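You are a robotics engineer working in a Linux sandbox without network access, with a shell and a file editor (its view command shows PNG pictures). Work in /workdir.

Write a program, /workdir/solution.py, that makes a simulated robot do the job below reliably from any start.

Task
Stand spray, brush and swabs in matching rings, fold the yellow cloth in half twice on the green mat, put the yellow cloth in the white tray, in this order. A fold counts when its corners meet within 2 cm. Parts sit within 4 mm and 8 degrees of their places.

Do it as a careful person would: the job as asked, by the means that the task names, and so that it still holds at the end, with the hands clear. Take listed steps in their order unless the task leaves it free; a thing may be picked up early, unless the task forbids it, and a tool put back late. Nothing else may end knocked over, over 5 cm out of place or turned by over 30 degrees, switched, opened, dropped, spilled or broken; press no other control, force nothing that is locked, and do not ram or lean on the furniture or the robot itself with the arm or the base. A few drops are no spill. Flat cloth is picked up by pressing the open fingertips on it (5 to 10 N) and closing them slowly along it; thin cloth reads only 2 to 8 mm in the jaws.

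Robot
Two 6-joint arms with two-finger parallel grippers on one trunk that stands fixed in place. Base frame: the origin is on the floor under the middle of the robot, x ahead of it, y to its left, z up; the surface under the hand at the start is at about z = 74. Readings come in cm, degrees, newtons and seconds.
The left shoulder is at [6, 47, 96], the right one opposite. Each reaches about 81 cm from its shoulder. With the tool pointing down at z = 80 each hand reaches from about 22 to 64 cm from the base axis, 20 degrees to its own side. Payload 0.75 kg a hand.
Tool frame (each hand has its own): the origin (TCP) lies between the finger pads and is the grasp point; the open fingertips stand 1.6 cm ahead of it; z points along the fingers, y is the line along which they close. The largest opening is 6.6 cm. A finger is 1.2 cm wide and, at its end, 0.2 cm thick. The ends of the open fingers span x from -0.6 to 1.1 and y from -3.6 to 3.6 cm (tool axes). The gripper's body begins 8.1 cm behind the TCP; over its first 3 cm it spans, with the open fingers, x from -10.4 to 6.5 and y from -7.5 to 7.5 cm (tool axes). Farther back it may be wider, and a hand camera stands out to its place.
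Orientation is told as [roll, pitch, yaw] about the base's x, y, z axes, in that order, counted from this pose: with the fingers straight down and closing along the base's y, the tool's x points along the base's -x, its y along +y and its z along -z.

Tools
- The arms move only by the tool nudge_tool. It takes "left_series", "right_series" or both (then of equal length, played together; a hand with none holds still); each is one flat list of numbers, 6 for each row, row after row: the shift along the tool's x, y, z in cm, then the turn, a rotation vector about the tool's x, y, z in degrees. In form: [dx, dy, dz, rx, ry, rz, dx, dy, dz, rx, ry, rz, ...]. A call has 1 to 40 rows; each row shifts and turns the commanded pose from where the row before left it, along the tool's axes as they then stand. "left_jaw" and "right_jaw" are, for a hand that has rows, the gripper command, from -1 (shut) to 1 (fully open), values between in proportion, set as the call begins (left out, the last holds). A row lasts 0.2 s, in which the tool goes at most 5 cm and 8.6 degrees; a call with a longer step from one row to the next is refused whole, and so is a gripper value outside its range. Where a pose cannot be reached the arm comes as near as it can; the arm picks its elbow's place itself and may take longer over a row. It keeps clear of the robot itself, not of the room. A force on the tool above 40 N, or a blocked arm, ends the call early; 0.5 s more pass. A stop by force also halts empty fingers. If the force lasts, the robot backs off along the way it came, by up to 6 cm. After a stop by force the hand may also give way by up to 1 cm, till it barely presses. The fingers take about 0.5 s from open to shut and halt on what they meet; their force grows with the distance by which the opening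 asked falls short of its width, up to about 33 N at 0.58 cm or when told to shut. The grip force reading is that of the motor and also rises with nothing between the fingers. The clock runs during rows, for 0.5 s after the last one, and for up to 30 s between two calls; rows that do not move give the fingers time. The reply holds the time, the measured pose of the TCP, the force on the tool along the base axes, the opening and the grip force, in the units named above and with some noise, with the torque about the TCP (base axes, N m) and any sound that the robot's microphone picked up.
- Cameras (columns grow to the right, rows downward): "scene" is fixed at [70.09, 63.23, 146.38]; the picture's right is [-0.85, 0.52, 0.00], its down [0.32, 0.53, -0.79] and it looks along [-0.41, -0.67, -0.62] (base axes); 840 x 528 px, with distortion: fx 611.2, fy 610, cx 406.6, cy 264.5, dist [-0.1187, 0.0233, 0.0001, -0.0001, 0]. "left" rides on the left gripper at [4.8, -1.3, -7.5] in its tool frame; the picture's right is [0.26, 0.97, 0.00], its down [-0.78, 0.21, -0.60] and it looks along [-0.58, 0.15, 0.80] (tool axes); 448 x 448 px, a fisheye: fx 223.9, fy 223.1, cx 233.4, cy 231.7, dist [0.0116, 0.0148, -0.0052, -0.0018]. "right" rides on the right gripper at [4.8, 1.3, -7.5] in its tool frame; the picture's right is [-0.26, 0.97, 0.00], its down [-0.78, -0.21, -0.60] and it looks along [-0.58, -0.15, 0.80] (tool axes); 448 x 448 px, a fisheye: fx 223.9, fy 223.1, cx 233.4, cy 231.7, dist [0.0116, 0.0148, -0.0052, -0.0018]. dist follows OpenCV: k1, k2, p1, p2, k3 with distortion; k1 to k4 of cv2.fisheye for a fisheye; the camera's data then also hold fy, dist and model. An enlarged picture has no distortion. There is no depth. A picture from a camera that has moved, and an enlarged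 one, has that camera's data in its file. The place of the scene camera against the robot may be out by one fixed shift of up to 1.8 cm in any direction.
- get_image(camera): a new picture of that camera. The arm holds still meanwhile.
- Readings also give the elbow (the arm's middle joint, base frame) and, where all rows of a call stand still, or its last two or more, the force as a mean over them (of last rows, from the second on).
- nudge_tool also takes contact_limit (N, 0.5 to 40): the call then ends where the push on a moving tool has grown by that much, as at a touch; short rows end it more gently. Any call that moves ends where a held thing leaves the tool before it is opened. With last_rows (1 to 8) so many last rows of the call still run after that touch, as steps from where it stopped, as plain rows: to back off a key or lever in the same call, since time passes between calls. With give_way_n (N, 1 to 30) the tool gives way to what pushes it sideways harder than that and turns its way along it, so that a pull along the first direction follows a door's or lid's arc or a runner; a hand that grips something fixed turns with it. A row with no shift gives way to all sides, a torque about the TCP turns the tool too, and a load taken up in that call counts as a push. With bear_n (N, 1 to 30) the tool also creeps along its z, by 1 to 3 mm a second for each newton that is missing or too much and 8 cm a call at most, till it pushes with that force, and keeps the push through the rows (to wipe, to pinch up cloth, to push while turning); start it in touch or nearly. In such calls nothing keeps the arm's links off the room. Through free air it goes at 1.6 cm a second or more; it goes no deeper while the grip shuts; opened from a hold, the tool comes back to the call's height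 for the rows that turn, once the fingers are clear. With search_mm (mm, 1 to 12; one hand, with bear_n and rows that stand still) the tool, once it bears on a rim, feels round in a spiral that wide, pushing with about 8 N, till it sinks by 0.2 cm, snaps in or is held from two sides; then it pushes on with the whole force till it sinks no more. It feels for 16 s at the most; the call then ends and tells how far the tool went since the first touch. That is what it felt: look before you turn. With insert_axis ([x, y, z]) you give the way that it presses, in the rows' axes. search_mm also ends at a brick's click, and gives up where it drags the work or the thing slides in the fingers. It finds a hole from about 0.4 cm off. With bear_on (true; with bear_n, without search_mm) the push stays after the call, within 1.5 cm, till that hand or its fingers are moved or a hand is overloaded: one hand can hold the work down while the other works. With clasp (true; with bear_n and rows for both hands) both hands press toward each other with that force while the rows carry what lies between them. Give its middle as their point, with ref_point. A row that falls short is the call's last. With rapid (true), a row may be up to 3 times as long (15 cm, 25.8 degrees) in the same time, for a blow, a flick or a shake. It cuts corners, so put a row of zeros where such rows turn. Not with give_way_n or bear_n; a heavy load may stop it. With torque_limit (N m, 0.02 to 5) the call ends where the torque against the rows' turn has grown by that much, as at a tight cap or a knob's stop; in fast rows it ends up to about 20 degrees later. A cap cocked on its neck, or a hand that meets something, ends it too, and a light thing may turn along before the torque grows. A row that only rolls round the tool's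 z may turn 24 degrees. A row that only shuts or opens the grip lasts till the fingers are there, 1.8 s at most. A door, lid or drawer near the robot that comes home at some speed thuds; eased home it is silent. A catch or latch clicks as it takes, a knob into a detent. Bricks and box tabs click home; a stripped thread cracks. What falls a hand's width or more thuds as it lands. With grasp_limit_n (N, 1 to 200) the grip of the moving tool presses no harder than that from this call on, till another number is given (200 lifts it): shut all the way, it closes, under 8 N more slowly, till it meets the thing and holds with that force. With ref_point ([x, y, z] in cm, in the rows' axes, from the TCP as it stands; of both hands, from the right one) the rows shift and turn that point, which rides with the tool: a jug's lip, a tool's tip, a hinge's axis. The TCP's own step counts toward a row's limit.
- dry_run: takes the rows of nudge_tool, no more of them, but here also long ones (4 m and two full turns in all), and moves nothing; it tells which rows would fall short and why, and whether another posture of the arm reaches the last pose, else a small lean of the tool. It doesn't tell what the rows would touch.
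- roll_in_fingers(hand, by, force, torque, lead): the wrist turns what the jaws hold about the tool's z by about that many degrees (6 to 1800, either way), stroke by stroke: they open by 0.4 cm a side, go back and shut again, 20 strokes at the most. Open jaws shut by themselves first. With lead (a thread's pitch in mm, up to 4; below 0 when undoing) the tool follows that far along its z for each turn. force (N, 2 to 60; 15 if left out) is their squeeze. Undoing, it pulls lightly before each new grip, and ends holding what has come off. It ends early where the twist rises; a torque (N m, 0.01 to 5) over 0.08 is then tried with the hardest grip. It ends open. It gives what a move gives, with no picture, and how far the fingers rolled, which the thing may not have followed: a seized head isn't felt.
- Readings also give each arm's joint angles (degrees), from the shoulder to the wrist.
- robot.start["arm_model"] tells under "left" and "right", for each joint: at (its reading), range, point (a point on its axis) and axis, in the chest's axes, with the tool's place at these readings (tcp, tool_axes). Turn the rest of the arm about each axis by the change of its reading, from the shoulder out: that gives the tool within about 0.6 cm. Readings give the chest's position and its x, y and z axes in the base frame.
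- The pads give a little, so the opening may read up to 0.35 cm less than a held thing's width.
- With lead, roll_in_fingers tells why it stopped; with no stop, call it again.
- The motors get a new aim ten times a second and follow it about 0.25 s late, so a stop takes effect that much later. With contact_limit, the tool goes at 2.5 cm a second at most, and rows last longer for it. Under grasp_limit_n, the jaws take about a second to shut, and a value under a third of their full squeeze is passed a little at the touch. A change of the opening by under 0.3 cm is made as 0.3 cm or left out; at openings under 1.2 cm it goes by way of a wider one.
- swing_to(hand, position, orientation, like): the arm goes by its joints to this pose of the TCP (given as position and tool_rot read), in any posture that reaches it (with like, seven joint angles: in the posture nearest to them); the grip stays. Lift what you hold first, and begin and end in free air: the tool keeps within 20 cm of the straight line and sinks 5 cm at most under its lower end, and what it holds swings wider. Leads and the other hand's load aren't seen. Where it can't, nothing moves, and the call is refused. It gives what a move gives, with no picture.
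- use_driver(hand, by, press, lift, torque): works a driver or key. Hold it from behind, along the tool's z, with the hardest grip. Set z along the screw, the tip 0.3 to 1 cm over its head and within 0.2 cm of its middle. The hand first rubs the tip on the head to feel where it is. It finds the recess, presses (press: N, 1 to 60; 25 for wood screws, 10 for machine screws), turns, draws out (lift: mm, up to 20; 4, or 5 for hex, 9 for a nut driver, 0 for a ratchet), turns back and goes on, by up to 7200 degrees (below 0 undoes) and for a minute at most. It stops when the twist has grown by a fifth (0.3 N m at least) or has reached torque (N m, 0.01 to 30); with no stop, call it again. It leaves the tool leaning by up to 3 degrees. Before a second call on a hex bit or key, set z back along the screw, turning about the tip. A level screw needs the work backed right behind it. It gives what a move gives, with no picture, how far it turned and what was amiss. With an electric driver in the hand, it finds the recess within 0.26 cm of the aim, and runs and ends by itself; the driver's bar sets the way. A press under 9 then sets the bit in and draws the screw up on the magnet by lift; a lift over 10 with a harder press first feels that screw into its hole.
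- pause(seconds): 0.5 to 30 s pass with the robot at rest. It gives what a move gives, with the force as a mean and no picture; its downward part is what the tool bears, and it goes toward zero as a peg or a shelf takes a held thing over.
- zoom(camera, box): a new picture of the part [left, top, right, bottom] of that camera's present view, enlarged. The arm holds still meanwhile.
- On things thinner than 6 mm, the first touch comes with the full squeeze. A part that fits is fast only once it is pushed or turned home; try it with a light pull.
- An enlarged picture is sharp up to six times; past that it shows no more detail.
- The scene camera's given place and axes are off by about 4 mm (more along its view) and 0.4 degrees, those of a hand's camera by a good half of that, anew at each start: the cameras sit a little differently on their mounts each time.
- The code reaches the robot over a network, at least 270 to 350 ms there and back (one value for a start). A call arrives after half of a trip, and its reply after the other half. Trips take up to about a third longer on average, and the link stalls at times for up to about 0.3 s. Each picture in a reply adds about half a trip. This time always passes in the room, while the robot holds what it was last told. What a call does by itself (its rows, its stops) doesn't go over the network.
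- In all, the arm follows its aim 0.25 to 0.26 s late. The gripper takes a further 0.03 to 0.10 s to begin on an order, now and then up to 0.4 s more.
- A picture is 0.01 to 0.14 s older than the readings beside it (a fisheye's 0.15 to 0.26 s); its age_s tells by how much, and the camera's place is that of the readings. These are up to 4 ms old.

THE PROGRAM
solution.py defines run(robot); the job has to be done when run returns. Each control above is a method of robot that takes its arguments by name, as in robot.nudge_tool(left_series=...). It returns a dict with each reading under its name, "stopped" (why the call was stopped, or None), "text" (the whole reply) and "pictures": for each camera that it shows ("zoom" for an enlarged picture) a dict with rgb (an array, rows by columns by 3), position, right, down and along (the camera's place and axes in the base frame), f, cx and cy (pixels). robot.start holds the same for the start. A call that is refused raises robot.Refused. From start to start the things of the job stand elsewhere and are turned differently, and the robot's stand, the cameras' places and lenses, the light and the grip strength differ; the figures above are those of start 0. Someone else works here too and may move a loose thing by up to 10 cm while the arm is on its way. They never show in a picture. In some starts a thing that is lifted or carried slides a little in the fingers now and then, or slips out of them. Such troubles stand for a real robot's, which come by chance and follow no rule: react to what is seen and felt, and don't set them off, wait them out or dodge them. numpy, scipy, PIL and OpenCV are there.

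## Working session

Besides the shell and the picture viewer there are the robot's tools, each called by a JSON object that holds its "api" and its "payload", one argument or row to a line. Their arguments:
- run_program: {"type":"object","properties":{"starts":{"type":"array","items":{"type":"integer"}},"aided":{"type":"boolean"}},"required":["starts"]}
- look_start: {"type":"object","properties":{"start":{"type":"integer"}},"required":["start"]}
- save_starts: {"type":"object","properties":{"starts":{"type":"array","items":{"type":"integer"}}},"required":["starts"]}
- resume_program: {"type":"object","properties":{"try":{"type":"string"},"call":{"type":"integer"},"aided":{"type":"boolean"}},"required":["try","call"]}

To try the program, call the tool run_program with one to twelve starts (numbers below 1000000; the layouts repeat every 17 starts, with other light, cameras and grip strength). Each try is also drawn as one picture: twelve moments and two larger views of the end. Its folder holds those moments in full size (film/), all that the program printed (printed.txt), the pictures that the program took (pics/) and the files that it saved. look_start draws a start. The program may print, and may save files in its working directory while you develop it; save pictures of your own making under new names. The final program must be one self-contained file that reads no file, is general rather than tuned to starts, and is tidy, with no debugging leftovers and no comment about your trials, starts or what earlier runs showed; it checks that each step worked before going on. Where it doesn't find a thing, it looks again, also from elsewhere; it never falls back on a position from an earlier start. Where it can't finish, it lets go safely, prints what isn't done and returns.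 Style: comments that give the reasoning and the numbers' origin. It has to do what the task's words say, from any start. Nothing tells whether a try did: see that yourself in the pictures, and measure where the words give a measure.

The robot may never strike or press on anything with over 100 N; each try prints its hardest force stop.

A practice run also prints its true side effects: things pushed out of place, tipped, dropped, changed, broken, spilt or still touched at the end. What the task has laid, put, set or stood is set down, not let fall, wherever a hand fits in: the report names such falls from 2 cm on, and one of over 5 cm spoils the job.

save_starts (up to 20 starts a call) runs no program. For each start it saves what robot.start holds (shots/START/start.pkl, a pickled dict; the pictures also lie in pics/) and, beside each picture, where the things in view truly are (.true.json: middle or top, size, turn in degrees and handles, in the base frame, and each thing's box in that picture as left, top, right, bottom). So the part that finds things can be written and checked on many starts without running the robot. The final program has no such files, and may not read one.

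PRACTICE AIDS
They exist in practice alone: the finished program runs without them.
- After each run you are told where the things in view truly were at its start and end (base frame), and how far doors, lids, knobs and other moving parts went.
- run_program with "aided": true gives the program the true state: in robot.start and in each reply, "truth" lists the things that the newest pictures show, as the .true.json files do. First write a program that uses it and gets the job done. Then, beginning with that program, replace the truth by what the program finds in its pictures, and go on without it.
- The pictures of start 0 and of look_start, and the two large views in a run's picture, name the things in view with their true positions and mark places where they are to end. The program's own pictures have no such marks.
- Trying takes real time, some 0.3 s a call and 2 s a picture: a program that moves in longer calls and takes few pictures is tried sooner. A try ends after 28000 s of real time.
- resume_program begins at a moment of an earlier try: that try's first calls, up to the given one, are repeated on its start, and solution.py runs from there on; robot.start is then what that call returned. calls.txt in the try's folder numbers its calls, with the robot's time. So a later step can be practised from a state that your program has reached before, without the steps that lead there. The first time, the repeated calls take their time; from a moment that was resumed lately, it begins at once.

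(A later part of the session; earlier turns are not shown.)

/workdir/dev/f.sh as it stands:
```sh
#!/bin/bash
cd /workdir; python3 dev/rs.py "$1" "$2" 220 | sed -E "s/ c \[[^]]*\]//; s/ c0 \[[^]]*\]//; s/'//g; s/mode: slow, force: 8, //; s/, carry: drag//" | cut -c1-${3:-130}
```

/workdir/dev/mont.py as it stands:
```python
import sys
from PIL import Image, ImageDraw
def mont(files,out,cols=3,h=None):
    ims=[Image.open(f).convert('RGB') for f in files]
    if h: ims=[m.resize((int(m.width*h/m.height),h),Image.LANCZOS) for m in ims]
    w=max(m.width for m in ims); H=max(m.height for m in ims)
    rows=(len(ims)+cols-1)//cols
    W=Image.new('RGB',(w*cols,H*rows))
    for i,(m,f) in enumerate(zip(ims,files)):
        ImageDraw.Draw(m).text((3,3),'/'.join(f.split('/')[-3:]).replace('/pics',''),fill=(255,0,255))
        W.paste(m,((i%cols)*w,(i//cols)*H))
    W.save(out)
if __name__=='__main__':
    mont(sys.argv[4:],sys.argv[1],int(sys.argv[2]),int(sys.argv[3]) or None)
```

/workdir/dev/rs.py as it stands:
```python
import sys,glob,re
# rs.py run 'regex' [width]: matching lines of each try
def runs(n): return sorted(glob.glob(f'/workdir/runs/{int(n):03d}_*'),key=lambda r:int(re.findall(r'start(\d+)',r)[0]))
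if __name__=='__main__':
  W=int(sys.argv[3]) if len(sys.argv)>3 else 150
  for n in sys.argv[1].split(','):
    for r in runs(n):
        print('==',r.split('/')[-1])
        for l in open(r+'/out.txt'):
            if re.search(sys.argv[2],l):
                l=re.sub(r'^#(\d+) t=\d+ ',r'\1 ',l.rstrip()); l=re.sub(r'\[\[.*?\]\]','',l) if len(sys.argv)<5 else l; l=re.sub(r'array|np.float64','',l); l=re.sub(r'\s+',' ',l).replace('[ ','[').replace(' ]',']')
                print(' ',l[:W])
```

```bash
cd /workdir; dev/f.sh 025 ' V |FOLD|FIX|SQUARE|TRAY|TROUBLE|NIP|PINCHED' 200
```

```text
== 025_start0
  0 V {w: 4.1, e: 9.0, dip: 0, H: 8, roll: 10, d: 3.3, short: 0.0, dT: 2.5, rT: 14}
  18 NIP left 0 [0.67] 0.65 0.17 aim err -0.12 ASYM 0.34 span 28.7
  28 NIP right 0 [0.25] 0.25 0.25 aim err 0.00 ASYM -0.04 span 29.2
  43 FOLD1 top 76.1 3-0 [1. -1.8 -1.8] 2-1 [0.3 -0.9 -0.1] 0-1 [0.7 32.1 1.7] max 33.1
  54 PINCHED right 0 0 0.29 [-0.04 0.23 0.] [0.02 0.03 0.]
  82 FOLD2 top 76.5 3-0 [0.6 -0.6 -0.2] 2-1 [0.5 -0.2 0.1] 0-1 [-0.4 -0.4 -0.2] max 1.1
  93 FIX2 top 76.5 3-0 [0.6 -0.6 -0.2] 2-1 [0.1 -0.5 0.5] 0-1 [-0.2 -0.4 -0.2] max 1.1
  103 SQUARE top 76.5 3-0 [0.6 -0.6 -0.2] 2-1 [0. -0.4 0.5] 0-1 [-0.3 -0.3 -0.2] max 1.1
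  121 PINCHED right 0 0 0.72 [0.01 0.05 0.] [0.38 -0.01 0.]
  135 TRAY top 77.0 3-0 [0.4 -0.2 -0.4] 2-1 [0. -0.9 0.3] 0-1 [-0.5 0.3 -0.1] max 1.4
== 025_start24
  0 V {w: 4.1, e: 9.0, dip: 1, H: 8, roll: 10, d: 3.3, short: 0.0, dT: 3.4, rT: 14}
  18 NIP left 0 [0.24] 0.24 0.24 aim err -0.22 ASYM -0.13 span 28.8
  28 NIP right 0 [1.04] 0.77 0.24 aim err -0.26 ASYM 1.34 span 28.5
  43 FOLD1 top 76.7 3-0 [0.5 -0.1 -0.2] 2-1 [-1.1 -0.1 -0.2] 0-1 [-1. 32.3 0.] max 32.4
  55 FIX1right top 76.6 3-0 [0.7 -0.3 -0.2] 2-1 [0.2 -0.3 -0.1] 0-1 [0.1 32.3 0.1] max 32.6
  66 PINCHED right 0 0 0.82 [-0.01 0.1 0.] [0.09 0.43 0.]
  95 FOLD2 top 78.5 3-0 [0.9 0.3 -0.2] 2-1 [-3.7 2.6 0.1] 0-1 [-7.4 4.9 0.] max 8.9
  105 FIX2 top 77.8 3-0 [1. 0.3 -0.2] 2-1 [-4.2 3.1 0.1] 0-1 [-7.1 4.6 0.] max 8.5
  127 PINCHED right 0 0 0.46 [-0.16 0.2 0.] [0.21 0. 0.]
  141 TRAY top 78.2 3-0 [1. 0.5 -0.3] 2-1 [-6.4 1.9 0.1] 0-1 [-7.7 4.5 0.1] max 8.9
== 025_start38
  0 V {w: 4.45, e: 9.0, dip: 0, H: 8, roll: 10, d: 3.3, short: 0.0, dT: 2.5, rT: 8}
  18 NIP left 0 [0.25] 0.25 0.25 aim err -0.03 ASYM 0.23 span 28.9
  28 NIP right 0 [0.78] 0.78 0.22 aim err 0.15 ASYM 0.04 span 29.0
  43 FOLD1 top 75.7 3-0 [0.2 -1.1 -0.2] 2-1 [0.9 -1.1 -0.1] 0-1 [0. 32.3 0.1] max 33.4
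  54 PINCHED right 0 0 0.28 [-0.17 -0.1 0.] [0.45 0.07 0.]
  82 FOLD2 top 77.6 3-0 [0.5 -0.3 -0.2] 2-1 [0.7 -0.4 0.1] 0-1 [0.3 0.5 -0.2] max 1.0
  92 FIX2 top 76.7 3-0 [0.5 -0.4 -0.2] 2-1 [0.3 -0.1 0.1] 0-1 [0.4 0.4 -0.2] max 1.0
  101 SQUARE top 76.7 3-0 [0.3 -0.4 -0.2] 2-1 [0.2 -0.1 0.1] 0-1 [0.4 0.5 -0.2] max 0.8
  122 PINCHED right 0 0 0.47 [0.13 -0.02 0.] [0.51 0.01 0.]
  136 TRAY top 76.9 3-0 [0.6 -0.2 -0.2] 2-1 [-0.1 -0.9 0.1] 0-1 [0.3 1. -0.2] max 2.0
== 025_start64
  0 V {w: 4.45, e: 9.0, dip: 1, H: 8, roll: 10, d: 3.3, short: 0.0, dT: 3.4, rT: 8}
  18 NIP left 0 [1.67] 0.65 0.23 aim err -0.03 ASYM -0.22 span 29.0
  28 NIP right 0 [1.46] 0.29 0.27 aim err 0.10 ASYM 0.20 span 29.0
  43 FOLD1 top 75.5 3-0 [0.5 -0.7 -0.2] 2-1 [0.2 -0.7 -0.1] 0-1 [0.5 32.3 0.1] max 33.0
  54 PINCHED right 0 0 0.27 [-0.01 0.07 0.] [0.39 0.55 0.]
  83 FOLD2 top 77.6 3-0 [0.6 -0.4 -0.2] 2-1 [1. 0.5 -0.2] 0-1 [-9.9 8.3 -0.4] max 13.4
  103 PINCHED right 0 0 0.32 [-0.03 -0.03 0.] [0.37 0.16 0.]
  117 TRAY top 78.1 3-0 [0.6 -0.3 -0.5] 2-1 [1.2 0.5 -0.5] 0-1 [-9.3 4. -0.4] max 11.1
== 025_start70
  0 V {w: 4.1, e: 10.3, dip: 0, H: 8, roll: 10, d: 3.3, short: 0.0, dT: 2.5, rT: 14}
  18 NIP left 0 [0.32] 0.32 0.27 aim err -0.20 ASYM -0.34 span 28.9
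  29 NIP right 0 [1.03] 0.78 0.19 aim err 0.27 ASYM -1.65 span 28.4
  44 FOLD1 top 75.6 3-0 [0.2 -2.3 -0.1] 2-1 [3.3 -2.1 0.] 0-1 [0.7 32.4 0.1] max 34.6
  56 FIX1right top 76.6 3-0 [0.5 -1.3 -0.2] 2-1 [-0.1 -1.4 -0.2] 0-1 [-3. 32.1 0.] max 33.6
  67 PINCHED right 0 0 0.3 [-0.12 0.09 0.] [0.44 -0.14 0.]
  95 FOLD2 top 78.1 3-0 [1. 0.1 -0.2] 2-1 [0.3 -0.5 -0.4] 0-1 [-5.9 8.1 -2.9] max 10.9
  114 PINCHED right 0 0 0.81 [-0.05 0.28 0.] [0.19 -0.08 0.]
  129 TRAY top 77.7 3-0 [0.8 -0.6 -0.2] 2-1 [-1.3 -4.5 -0.1] 0-1 [-0.7 0.5 -0.2] max 5.0
== 025_start100
  0 V {w: 4.1, e: 10.3, dip: 1, H: 8, roll: 10, d: 3.3, short: 0.0, dT: 3.4, rT: 14}
  18 NIP left 0 [0.22] 0.18 0.18 aim err -0.01 ASYM 0.34 span 28.6
  28 NIP right 0 [0.26] 0.26 0.26 aim err 0.06 ASYM 0.13 span 29.4
  43 FOLD1 top 75.5 3-0 [0.5 -0.9 -0.2] 2-1 [0.3 -0.7 -0.1] 0-1 [0.8 32.4 0.1] max 33.1
  54 PINCHED right 0 0 0.26 [0.06 -0.05 0.] [0.58 0.3 0.]
  83 FOLD2 top 78.8 3-0 [0.7 0.3 -0.2] 2-1 [0.3 0.5 -1.] 0-1 [-7. 10.6 -1.4] max 12.8
  103 PINCHED right 0 0 0.59 [0.11 -0.25 0.] [0.45 -0.08 0.]
  117 TRAY top 78.9 3-0 [1.1 1.4 -0.2] 2-1 [0.9 -1.6 0.1] 0-1 [-0.2 0.6 -0.2] max 3.6
== 025_start105
  0 V {w: 4.45, e: 10.3, dip: 0, H: 8, roll: 10, d: 3.3, short: 0.0, dT: 2.5, rT: 8}
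  18 NIP left 0 [0.2] 0.2 0.2 aim err -0.17 ASYM -0.36 span 28.8
  28 NIP right 0 [0.3] 0.26 0.23 aim err 0.16 ASYM 0.13 span 29.2
  43 FOLD1 top 75.5 3-0 [0.3 -0.8 -0.2] 2-1 [0.4 -0.8 -0.1] 0-1 [-0.2 32.3 0.1] max 33.1
  54 PINCHED right 0 0 0.66 [0.01 0.11 0.] [0.07 0.24 0.]
  82 FOLD2 top 76.7 3-0 [0.5 -0.2 -0.2] 2-1 [3.2 -9.2 0.1] 0-1 [-0.5 -1.8 -0.1] max 9.7
  93 SQUARE top 76.9 3-0 [0.3 -0.6 -0.3] 2-1 [0.6 -0.2 0.2] 0-1 [-0.5 -2. 0.2] max 2.6
  111 PINCHED right 0 0 0.36 [0. 0.08 0.] [0.04 -0.03 0.]
  125 TRAY top 77.2 3-0 [0.5 0.1 -0.2] 2-1 [0. -0.4 0.2] 0-1 [-0.9 -1.4 -0.2] max 1.7
== 025_start128
  0 V {w: 4.45, e: 10.3, dip: 1, H: 8, roll: 10, d: 3.3, short: 0.0, dT: 3.4, rT: 8}
  18 NIP left 0 [0.62] 0.6 0.17 aim err -0.09 ASYM 0.33 span 28.7
  28 NIP right 0 [0.26] 0.22 0.22 aim err 0.32 ASYM 0.10 span 29.3
  43 FOLD1 top 75.6 3-0 [0.3 -1.2 -0.2] 2-1 [0.6 -1. -0.1] 0-1 [0.4 32.4 0.1] max 33.4
  54 PINCHED right 0 0 0.6 [0.02 -0.22 0.] [0.23 0.03 0.]
  83 FOLD2 top 78.5 3-0 [0.7 -0.4 -0.2] 2-1 [1.4 -1. 0.1] 0-1 [-0.1 -0.2 -0.4] max 1.8
  93 FIX2 top 77.3 3-0 [1. -0.5 -0.2] 2-1 [0.7 -0.9 0.] 0-1 [0.4 -0.7 -0.5] max 2.0
  102 SQUARE top 77.3 3-0 [1. -0.5 -0.2] 2-1 [0.5 -0.9 0.] 0-1 [0.3 -0.6 -0.5] max 1.8
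  112 SQUARE top 77.3 3-0 [0.6 -0.5 -0.2] 2-1 [0.4 -0.9 0.] 0-1 [0.5 -0.5 -0.3] max 1.6
  134 PINCHED right 0 0 0.48 [-0.11 0.08 0.] [0.2 -0.09 0.]
  148 TRAY top 77.7 3-0 [0.6 -0.1 -0.6] 2-1 [0.1 -0.8 -0.7] 0-1 [0.3 0. -0.8] max 1.7
== 025_start141
  0 V {w: 4.1, e: 11.6, dip: 0, H: 8, roll: 10, d: 3.3, short: 0.0, dT: 2.5, rT: 14}
  18 NIP left 0 [0.42] 0.42 0.17 aim err -0.19 ASYM 0.35 span 29.0
  28 NIP right 0 [0.24] 0.24 0.24 aim err 0.14 ASYM 0.09 span 29.2
  43 FOLD1 top 75.5 3-0 [0.4 -0.8 -0.2] 2-1 [0.2 -0.8 -0.1] 0-1 [0.1 32.3 0.1] max 33.1
  54 PINCHED right 0 0 0.8 [-0.17 0.04 0.] [0.21 0.28 0.]
  82 FOLD2 top 77.1 3-0 [0.6 -0.3 -0.2] 2-1 [-2.9 1.2 0.] 0-1 [-11. 9.6 0.] max 14.6
  101 PINCHED right 0 0 0.88 [0.14 0.03 0.] [0.24 0. 0.]
  115 TRAY top 77.1 3-0 [0.7 -0.1 -0.2] 2-1 [-3.3 1.1 0.] 0-1 [-11.9 8.2 0.] max 14.5
== 025_start153
  0 V {w: 4.1, e: 11.6, dip: 1, H: 8, roll: 10, d: 3.3, short: 0.0, dT: 3.4, rT: 14}
  18 NIP left 0 [0.23] 0.21 0.19 aim err -0.09 ASYM 0.09 span 28.7
  28 NIP right 0 [0.25] 0.21 0.21 aim err 0.09 ASYM 0.35 span 29.3
  43 FOLD1 top 75.6 3-0 [0.2 -1.4 -0.2] 2-1 [0.4 -0.6 0.] 0-1 [-0.2 32.4 0.2] max 33.0
  54 PINCHED right 0 0 0.29 [-0.15 -0.04 0.] [0.49 0.32 0.]
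  83 FOLD2 top 77.6 3-0 [0.6 -0.3 -0.2] 2-1 [1. -0.5 0.2] 0-1 [-0.5 -1.1 -0.3] max 1.7
  93 FIX2 top 77.2 3-0 [0.9 -0.3 -0.2] 2-1 [0.1 -0.7 0.1] 0-1 [-0.2 -0.9 -0.3] max 1.5
  103 SQUARE top 77.2 3-0 [0.9 -0.3 -0.2] 2-1 [0. -0.6 0.2] 0-1 [-0.2 -0.7 -0.3] max 1.3
  113 SQUARE top 77.2 3-0 [0.7 -0.3 -0.2] 2-1 [0.1 -0.6 0.2] 0-1 [-0.1 -0.8 -0.3] max 1.3
  132 PINCHED right 0 0 0.34 [0.13 0. 0.] [-0.34 0.61 0.]
  146 TRAY top 77.6 3-0 [0.9 0.2 -0.2] 2-1 [-0.2 -1.1 0.] 0-1 [-0.6 -0.5 -0.4] max 1.1
== 025_start177
  0 V {w: 4.45, e: 11.6, dip: 0, H: 8, roll: 10, d: 3.3, short: 0.0, dT: 2.5, rT: 8}
  18 NIP left 0 [0.29] 0.29 0.26 aim err -0.07 ASYM 0.18 span 28.9
  28 NIP right 0 [0.26] 0.26 0.26 aim err 0.08 ASYM -0.07 span 29.0
  43 FOLD1 top 75.6 3-0 [0.2 -0.9 -0.2] 2-1 [0.3 -0.9 -0.1] 0-1 [0.8 32.3 0.1] max 33.2
  54 PINCHED right 0 0 0.27 [-0.27 -0.09 0.] [0.64 0.19 0.]
  82 FOLD2 top 77.4 3-0 [0.8 0.5 -0.2] 2-1 [0.4 -1.2 0.1] 0-1 [-0.3 -0.8 -0.3] max 1.3
  92 FIX2 top 77.3 3-0 [1. 0.1 -0.2] 2-1 [0.2 -1.2 0.2] 0-1 [-0.3 -1. -0.3] max 1.2
  102 SQUARE top 77.3 3-0 [1. 0.1 -0.2] 2-1 [0.1 -1.1 0.2] 0-1 [-0.2 -0.7 -0.3] max 1.1
  111 SQUARE top 77.3 3-0 [0.7 0.1 -0.2] 2-1 [0.1 -1.1 0.4] 0-1 [-0.2 -0.8 -0.3] max 1.2
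  129 PINCHED right 0 0 0.77 [0.01 -0.01 0.] [0.41 -0.09 0.]
  143 TRAY top 77.3 3-0 [0.7 0.5 -0.2] 2-1 [0.1 -1.1 0.4] 0-1 [-0.2 -0.2 -0.3] max 1.7
== 025_start191
  0 V {w: 4.45, e: 11.6, dip: 1, H: 8, roll: 10, d: 3.3, short: 0.0, dT: 3.4, rT: 8}
  18 NIP left 0 [0.22] 0.22 0.19 aim err -0.05 ASYM -0.37 span 28.8
  28 NIP right 0 [0.26] 0.22 0.22 aim err 0.38 ASYM -0.04 span 29.1
  43 FOLD1 top 75.5 3-0 [0.4 -0.8 -0.2] 2-1 [0. -0.7 -0.2] 0-1 [-0.6 32.4 0.] max 33.1
  54 PINCHED right 0 0 0.26 [0.08 -0.21 0.] [-0.09 0.34 0.]
  83 FOLD2 top 76.9 3-0 [0.3 0. -0.2] 2-1 [-0.3 -0.7 0.3] 0-1 [-1.6 -2.3 0.2] max 2.8
  93 FIX2 top 76.9 3-0 [0.6 0.4 -0.2] 2-1 [-0.8 -1. 0.2] 0-1 [-1.6 -2.3 0.2] max 2.8
  103 SQUARE top 77.8 3-0 [1.3 -0.8 -0.9] 2-1 [0.1 -1.7 3.3] 0-1 [-1.3 -2.2 1.3] max 3.7
  113 SQUARE top 76.9 3-0 [1.4 -1.2 -0.5] 2-1 [-1. -1. 0.2] 0-1 [-1.4 -2.3 0.6] max 3.5
  132 PINCHED right 0 0 0.48 [0.08 0.02 0.] [0.19 -0.07 0.]
  146 TRAY top 77.0 3-0 [1.3 -1.2 -0.4] 2-1 [-0.9 -0.7 0.] 0-1 [-1.8 -1.4 0.2] max 2.7
```

```bash
cd /workdir/src; wc -l *.py; cat x_hang.py
```

```text
  168 a_base.py
  205 b_rig.py
  110 c_mat.py
  268 d_solids.py
   60 dbg.py
  119 e_bench.py
  233 f_items.py
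  175 g_cloth.py
  181 x_hang.py
   12 z_items.py
 1531 total
def CLOTH(rig, tag, hands=(), pts=None, m=4):
    for h in hands:
        v = rig.look(h); z = rig.enlarge(h, v, [h.pose[0] + h.pose[1][:, 2] * 1.3] if pts is None else [pts[h]], m); LOG.image(z.rgb, tag.strip() + '_' + h.name); LOG.keep(tag.strip() + '_' + h.name, v, z)
    if not hands: rig.look()
    c = np.array(TRUE('yellow cloth')); t = LOG.truth['yellow cloth']
    P(tag, 'c', t['centre'], 'top', t['top_z'], 'c0', c[0], '3-0', (c[3] - c[0]).round(1), '2-1', (c[2] - c[1]).round(1), '0-1', (c[0] - c[1]).round(1), 'max %.1f' % max(length(a - b) for a in c for b in c))
    return c

def SCENE(rig, tag, point, m=18):
    v = rig.look(); LOG.image(rig.enlarge(None, v, [point], m).rgb, tag); CLOTH(rig, '  ' + tag)


def reachable(t, point, axes):
    radial = bearing(point - t.hand.shoulder)
    for lean in range(0, 50):
        pose = t.pose(point, turn(heading(radial - 90) * lean) @ axes)
        if length(t.hand.elbow_and_wrist(t.hand.as_read(pose))[1] - t.hand.shoulder) < 58.6: break
    return pose

def nip(F, hand, middle, along, w, V, ks):
    rig = F.rig; force = V['force']
    for attempt in range(4):
        t = Touch(hand, at_height(middle - along * w / 2, MAT_TOP + LAYER), along)
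        F.hover([t], 4, w); F.press(t, force, w); p0 = t.point; gs = []
        c = np.array(TRUE('yellow cloth')); before = (c[ks[0]] + c[ks[1]]) / 2
        if V['mode'] == 'slow':
            for _ in range(3):
                st = rig.stay([hand], 14, jaws={hand: 0}, grasp_limit_n=7.9, **t.bearing_down(force)); gs.append(hand.opening)
                if not st: break
        else:
            for o in list(np.arange(w - 0.5, 1.1, -0.5)) + [0]: rig.stay([hand], 1, jaws={hand: o}, grasp_limit_n=200, **t.bearing_down(force)); gs.append(hand.opening)
        rig.stay([hand], 3, jaws={hand: 0}, grasp_limit_n=200); g = hand.opening
        F.lift(t, 2.0); rig.look(); c = np.array(TRUE('yellow cloth')); off = ((c[ks[0]] + c[ks[1]]) / 2 - t.point) @ along
        v = rig.look(hand); LOG.keep('nip_' + hand.name, v, rig.look(), point=t.point)
        P('NIP', hand.name, attempt, gs[-2:], g, hand.opening, 'aim err %.2f' % ((p0 - before) @ along), 'ASYM %.2f' % off, 'span %.1f' % length(c[ks[0]] - c[ks[1]]))
        if hand.opening > 0.12: return t
        t.spot = at_height(t.point, MAT_TOP + LAYER); F.press(t, 4)
        rig.stay([hand], 4, jaws={hand: w + 0.5}, **t.bearing_down(4)); F.lift(t, 3); rig.look()
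        c = np.array(TRUE('yellow cloth')); P('  reopened span %.1f' % length(c[ks[0]] - c[ks[1]]), LOG.truth['yellow cloth']['top_z'])
        m = (c[ks[0]] + c[ks[1]]) / 2; middle = middle + along * ((m - middle) @ along + np.clip(off, -0.3, 0.3))
    raise Trouble('no nip')

def rim_in(view, guess, out, z):
    pts, ns = cloth_border(view, z); side = np.cross(UP, out)
    use = (ns @ out > 0.7) & (np.abs((pts - guess) @ side) < 1.5) & (np.abs((pts - guess) @ out) < 2.0)
    return guess + out * np.median((pts[use] - guess) @ out) if use.sum() > 3 else guess

def pinch(F, hand, rim, out, d, layers, roll, force=7, least=0.12):
    rig = F.rig; w = d + 1.1
    for attempt in range(3):
        t = Touch(hand, at_height(rim - out * d, MAT_TOP + layers * LAYER * 0.7), out, roll)
        r = rim_in(F.hover([t], 4, w)[0], rim, out, MAT_TOP + 0.15); P('  rim', r - rim); rim = r; t.spot = at_height(rim - out * d, t.spot[2])
        F.press(t, force, w); p0 = t.spot
        ims = []
        for o in list(np.arange(w - 0.7, 1.15, -0.7)) + [0]:
            rig.push({hand: level(t.spot + out * o / 2 - t.point)}, 2, jaws={hand: o}, grasp_limit_n=200, **t.bearing_down(force))
        rig.stay([hand], 3, jaws={hand: 0}, grasp_limit_n=200)
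        P('PINCHED', hand.name, attempt, t.lean, hand.opening, level(p0 - rim + out * d), level(t.point - t.spot))
        if hand.opening > least:
            t.grip = p0; F.lift(t, 2.5); v = rig.look(hand); ims.append(rig.enlarge(hand, v, [t.point], 5).rgb)
            LOG.image(np.hstack([cv2.resize(m, (260, 260), interpolation=cv2.INTER_AREA) for m in ims]), 'pinch'); LOG.keep('pinch', v); return t
        rig.stay([hand], 2, jaws={hand: 2}); F.lift(t, 3)
    raise Trouble('no pinch')

def lay(F, ts, ends, yaw, u, hang, extra, power, tag, clear=1.0):
    rig = F.rig; high = ends[0][2] + hang + clear; axes = [turn(UP * yaw) @ t.axes for t in ts]; starts = [t.point for t in ts]
    rig.move({t.hand: [reachable(t, at_height(p, z), t.axes) for z in np.linspace(p[2], high, 5)] for t, p in zip(ts, starts)}, step=1.2, hold=1)
    SCENE(rig, 'up' + tag, np.mean([t.point for t in ts], 0) - UP * 6, 15)
    P('  gaps', *[t.hand.opening for t in ts])
    m0, m1 = np.mean(starts, 0), np.mean(ends, 0) - u * (hang + extra)
    def carried(e, p, x): return at_height(m0 + (m1 - m0) * x + turn(UP * yaw * x) @ ((p - m0) * (1 - x) + x * turn(-UP * yaw) @ (e - np.mean(ends, 0))), high)
    rig.move({t.hand: [reachable(t, carried(e, p, x), turn(UP * yaw * x) @ t.axes) for x in np.linspace(0.1, 1, 10)] for t, e, p in zip(ts, ends, starts)}, step=1.5, hold=1)
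    if tag == '2': SCENE(rig, 'turned' + tag, np.mean([t.point for t in ts], 0) - UP * 6, 15); P('  gaps', *[t.hand.opening for t in ts])
    s = np.linspace(0, 1, 13)
    def path(t, e, a, ss): return [reachable(t, e - u * (hang + extra) * (1 - x) + UP * (hang + clear) * (1 - x ** power), a) for x in ss]
    rig.move({t.hand: path(t, e, a, s[1:]) for t, e, a in zip(ts, ends, axes)}, step=1.2, hold=1)
    CLOTH(rig, '  down' + tag)
    rig.stay([t.hand for t in ts], 2, jaws={t.hand: 2.4 for t in ts})
    rig.move({t.hand: [reachable(t, t.point + UP * 5, t.hand.pose[1])] for t in ts}, step=1.0)

def transfer(F, bench, sheet, out, V):
    rig, R = F.rig, bench.right
    for views in bench.overviews(bench.beyond_tray()):
        if bench.see_tray(views): break
    tray = bench.tray; o = sheet.outline
    out = max((sheet.away, -sheet.away, sheet.left, -sheet.left), key=lambda d: d @ out); side = np.cross(UP, out)
    middle = out * ((o @ out).max() + (o @ out).min()) / 2 + side * ((o @ side).max() + (o @ side).min()) / 2 + UP * MAT_TOP
    rim = middle + out * ((o[np.abs((o - middle) @ side) < 1] - middle) @ out).max(); span = 2 * length(rim - middle)
    t = pinch(F, R, rim, out, V['dT'], 4, V['rT']); p = t.point
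    u = heading(tray.yaw - 90); yaw = wrap(bearing(u) - bearing(out)); hang = span - 1.3
    end = at_height(tray.well + u * 6.6, TRAY_FLOOR + 1.0); axes = turn(UP * yaw) @ t.axes
    if V['carry'] == 'drag':
        H = 10; mid = at_height(end - u * 9, TABLE + H)
        rig.move({R: [reachable(t, at_height(p + out * 2, TABLE + H), t.axes), reachable(t, mid, axes)]}, step=1.2, hold=1)
        SCENE(rig, 'overT', t.point - UP * 7, 15)
        rig.move({R: [reachable(t, end - u * 9 * (1 - x) + UP * (mid[2] - end[2]) * (1 - x ** 1.4), axes) for x in np.linspace(0.1, 1, 10)]}, step=1.0, hold=1)
    else:
        high = TABLE + hang + 5; start = end - u * (hang + 2)
        rig.move({R: [reachable(t, at_height(p - out * x * 3, p[2] + (high - p[2]) * x), t.axes) for x in np.linspace(0.2, 1, 5)] + [reachable(t, at_height(start, high), axes)]}, step=1.2, hold=3)
        SCENE(rig, 'overT', t.point - UP * 9, 15)
        rig.move({R: [reachable(t, start + u * (hang + 2) * x + UP * (hang + 1) * (1 - x ** 1.4), axes) for x in np.linspace(0, 1, 13)]}, step=1.2, hold=1)
    CLOTH(rig, '  laid')
    rig.stay([R], 2, jaws={R: 2.4})
    rig.move({R: [raised(R.pose, 6)]}, step=1.0)
    bench.travel({R: (at_height(tray.well - heading(0) * 5, TABLE + 18), tool_axes(0))}, jaws={R: 6.6})
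    CLOTH(rig, 'TRAY', [R], {R: tray.well}, 12); P('well', tray.well, TRUE('white tray'))

def flip(F, bench, sheet, V):
    rig, R, L, mat = F.rig, bench.right, bench.left, bench.mat; o = sheet.outline
    c = np.array(TRUE('yellow cloth')); c[:, 2] = MAT_TOP; a, b = (c[1] + c[2]) / 2, (c[0] + c[3]) / 2
    left = unit(b - a); away = np.cross(left, UP); m = a + away * V['e']
    rim = m - left * ((o[np.abs((o - m) @ away) < 1] - m) @ -left).max()
    t = pinch(F, R, rim, -left, V['d'], 2, V['roll']); p = t.point; H = V['H']; upright = tool_axes(t.yaw)
    inset = level(t.grip - a); P('  inset %.2f %.2f' % (inset @ left, inset @ away))
    pull = max((a + b)[1] / 2 - (-6.5), 0)
    p = at_height(t.grip - left * (pull + 0.5), MAT_TOP + 5.5)
    rig.move({R: [t.pose(at_height(t.grip, MAT_TOP + 5), t.axes), t.pose(p, upright)]}, step=1.0, hold=1)
    if V['dip']:
        p = at_height(p + left * 0.5, MAT_TOP + (3.5 if p[1] > mat.middle[1] - 26 and p[1] < mat.middle[1] - 19 else 1.5)); rig.move({R: [t.pose(p, upright)]}, step=1.0, hold=1)
    SCENE(rig, 'pulled', t.point + left * 9, 15)
    c2 = np.array(TRUE('yellow cloth')); b2 = (c2[0] + c2[3]) / 2; P('  dragged', pull, level(b2 - b), R.opening)
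    end = at_height(b2 + mirrored(inset, left) - left * V['short'], MAT_TOP + 1.2)
    def pose(x):
        f = (1 - np.cos(np.pi * x)) / 2
        return reachable(t, p + f * (end - p) + UP * (H - (p[2] + end[2]) / 2 + MAT_TOP) * np.sin(np.pi * x) ** 0.9, upright)
    rig.move({R: [pose(x) for x in np.linspace(0.05, 0.5, 10)]}, step=1.2); SCENE(rig, 'up2', t.point - UP * 4, 14)
    rig.move({R: [pose(x) for x in np.linspace(0.55, 0.85, 7)]}, step=1.2, hold=1); bench.locate(R)
    rig.move({R: [pose(x) for x in np.linspace(0.9, 1, 3)]}, step=0.8, hold=1)
    SCENE(rig, 'down2', t.point - left * 5, 13); P('  moved', level(np.array(TRUE('yellow cloth'))[0] - c2[0]), 'miss', t.point - end)
    LOG.keep('down2', rig.look(R), rig.look(L), rig.look())
    rig.move({R: [(R.pose[0] + left * 0.7 + UP * 0.3, R.pose[1])]}, step=0.5, hold=1, jaws={R: 2.6}); rig.move({R: [raised(R.pose, 5)]}, step=1.0)

def corners(rig):
    rig.look(); return np.array(TRUE('yellow cloth'))

def top_drag(F, hand, spot, shift, layers, force=3):
    t = Touch(hand, at_height(spot, MAT_TOP + layers * LAYER), heading(90)); F.hover([t], 4); F.drag(t, level(shift), force)

def square(F, hand, start, shift):
    t = Touch(hand, at_height(start, MAT_TOP + 0.1), unit(shift)); F.hover([t], 4); F.press(t, 3); goal = start + shift
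    for _ in range(2):
        rest = level(goal - t.point)
        if length(rest) > 0.2: F.rig.push({hand: rest}, int(length(rest) / 0.6) + 1, **t.bearing_down(3))
    F.rig.push({hand: -unit(shift) * 0.8}, 1); F.lift(t, 3)

def run(robot):
    robot = LOG.wrap(robot)
    try:
        V = dict(mode='slow', force=8, w=(4.1, 4.45)[VAR // 2 % 2], e=(9.0, 10.3, 11.6)[VAR // 4 % 3], dip=VAR % 2, H=8, roll=10, d=3.3, short=0.0, dT=(2.5, 3.4)[VAR % 2], rT=(14, 8)[VAR // 2 % 2], carry='drag'); P('V', V)
        bench = Bench(robot); bench.survey(); rig = bench.rig; mat = bench.mat
        F = Folder(bench); sheet = F.see(1); hands = rig.hands; L, R = hands
        away, left = heading(mat.yaw), heading(mat.yaw + 90); cs = np.array(TRUE('yellow cloth'))
        mids = [(cs[0] + cs[3]) / 2 - sheet.left * 1.6 - sheet.away * 0.1, (cs[1] + cs[2]) / 2 + sheet.left * 1.6 + sheet.away * 0.1]
        ts = [nip(F, h, m, sheet.away, V['w'], V, ks) for h, m, ks in zip(hands, mids, ((0, 3), (1, 2)))]
        half = length(mids[0] - mids[1]) / 2; yaw = wrap(mat.yaw - bearing(ts[0].point - ts[1].point) + 90)
        centre = mat.middle - left * 1.0
        ends = [centre - away * 3.0 + left * half * h.side + UP * 0.6 for h in hands]
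        lay(F, ts, ends, yaw, away, 16.1 - 2.4, 5, 1.4, '1', 2.0)
        sheet = F.see(2); CLOTH(rig, 'FOLD1', [R], {R: sheet.middle}, 12)
        for hand, top, bottom in ((L, 0, 3), (R, 1, 2)) * 2:
            c = np.array(TRUE('yellow cloth')); err = (c[bottom] - c[top]) @ away - 0.2
            if abs(err) > 0.8:
                top_drag(F, hand, c[top] - left * hand.side * 3 + away * (3 if err < 0 else 9), away * err, 2); sheet = F.see(2); CLOTH(rig, 'FIX1' + hand.name)
        bench.travel({L: (at_height([27, mat.middle[1] + 22], TABLE + 17), tool_axes(-60, 20))}, step=4.0)
        flip(F, bench, sheet, V)
        sheet = F.see(4); c = CLOTH(rig, 'FOLD2', [R], {R: sheet.middle}, 11)
        bench.travel({R: bench.parked(R)}, step=4.0)
        err = level(c[[0, 1, 3]].mean(0) - c[2])
        if 0.6 < length(err) < 5:
            top_drag(F, L, c[2] + away * 3 - left * 3, err, 4); c = CLOTH(rig, 'FIX2', [L], {L: c[0]}, 6)
        for out, other in ((left, -away), (-away, left)):
            hi, lo = (c @ out).max(), (c @ out).min()
            if 0.7 < hi - lo < 4:
                square(F, L, out * (hi + 1.2) + other * ((c @ other).min() - 1.2), -out * (hi - lo + 1.2 - 0.3 - 0.2)); c = CLOTH(rig, 'SQUARE', [L], {L: c[0]}, 6)
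        sheet = F.see(4)
        bench.travel({L: bench.parked(L)}, step=4.0)
        transfer(F, bench, sheet, -left, V)
    except Exception as e:
        import traceback; P('TROUBLE', traceback.format_exc()[-700:])
    finally:
        LOG.save()
```

```bash
cd /workdir; ls runs/025_start24; python3 dev/mont.py /tmp/m.png 4 300 $(for s in 0 24 38 64 70 100 105 128 141 153 177 191; do ls runs/025_start$s/dbg_*FOLD2_right.png; done); python3 dev/mont.py /tmp/m2.png 4 300 $(for s in 0 24 38 64 70 100 105 128 141 153 177 191; do ls runs/025_start$s/dbg_*up2.png; done); python3 dev/mont.py /tmp/m3.png 4 300 $(for s in 0 24 38 64 70 100 105 128 141 153 177 191; do ls runs/025_start$s/dbg_*pulled.png; done)
```

```text
calls.txt
dbg_008_map.png
dbg_031_up1.png
dbg_041_map.png
dbg_043_FOLD1_right.png
dbg_054_map.png
dbg_069_pinch.png
dbg_073_pulled.png
dbg_077_up2.png
dbg_083_down2.png
dbg_093_map.png
dbg_095_FOLD2_right.png
dbg_105_FIX2_left.png
dbg_109_map.png
dbg_130_pinch.png
dbg_133_overT.png
dbg_141_TRAY_right.png
film
film.png
keep_018_nip_left.pkl
keep_028_nip_right.pkl
keep_043_FOLD1_right.pkl
keep_069_pinch.pkl
keep_087_down2.pkl
keep_095_FOLD2_right.pkl
keep_105_FIX2_left.pkl
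keep_130_pinch.pkl
keep_141_TRAY_right.pkl
log.pkl
out.txt
pics
printed.txt
solution.py
```

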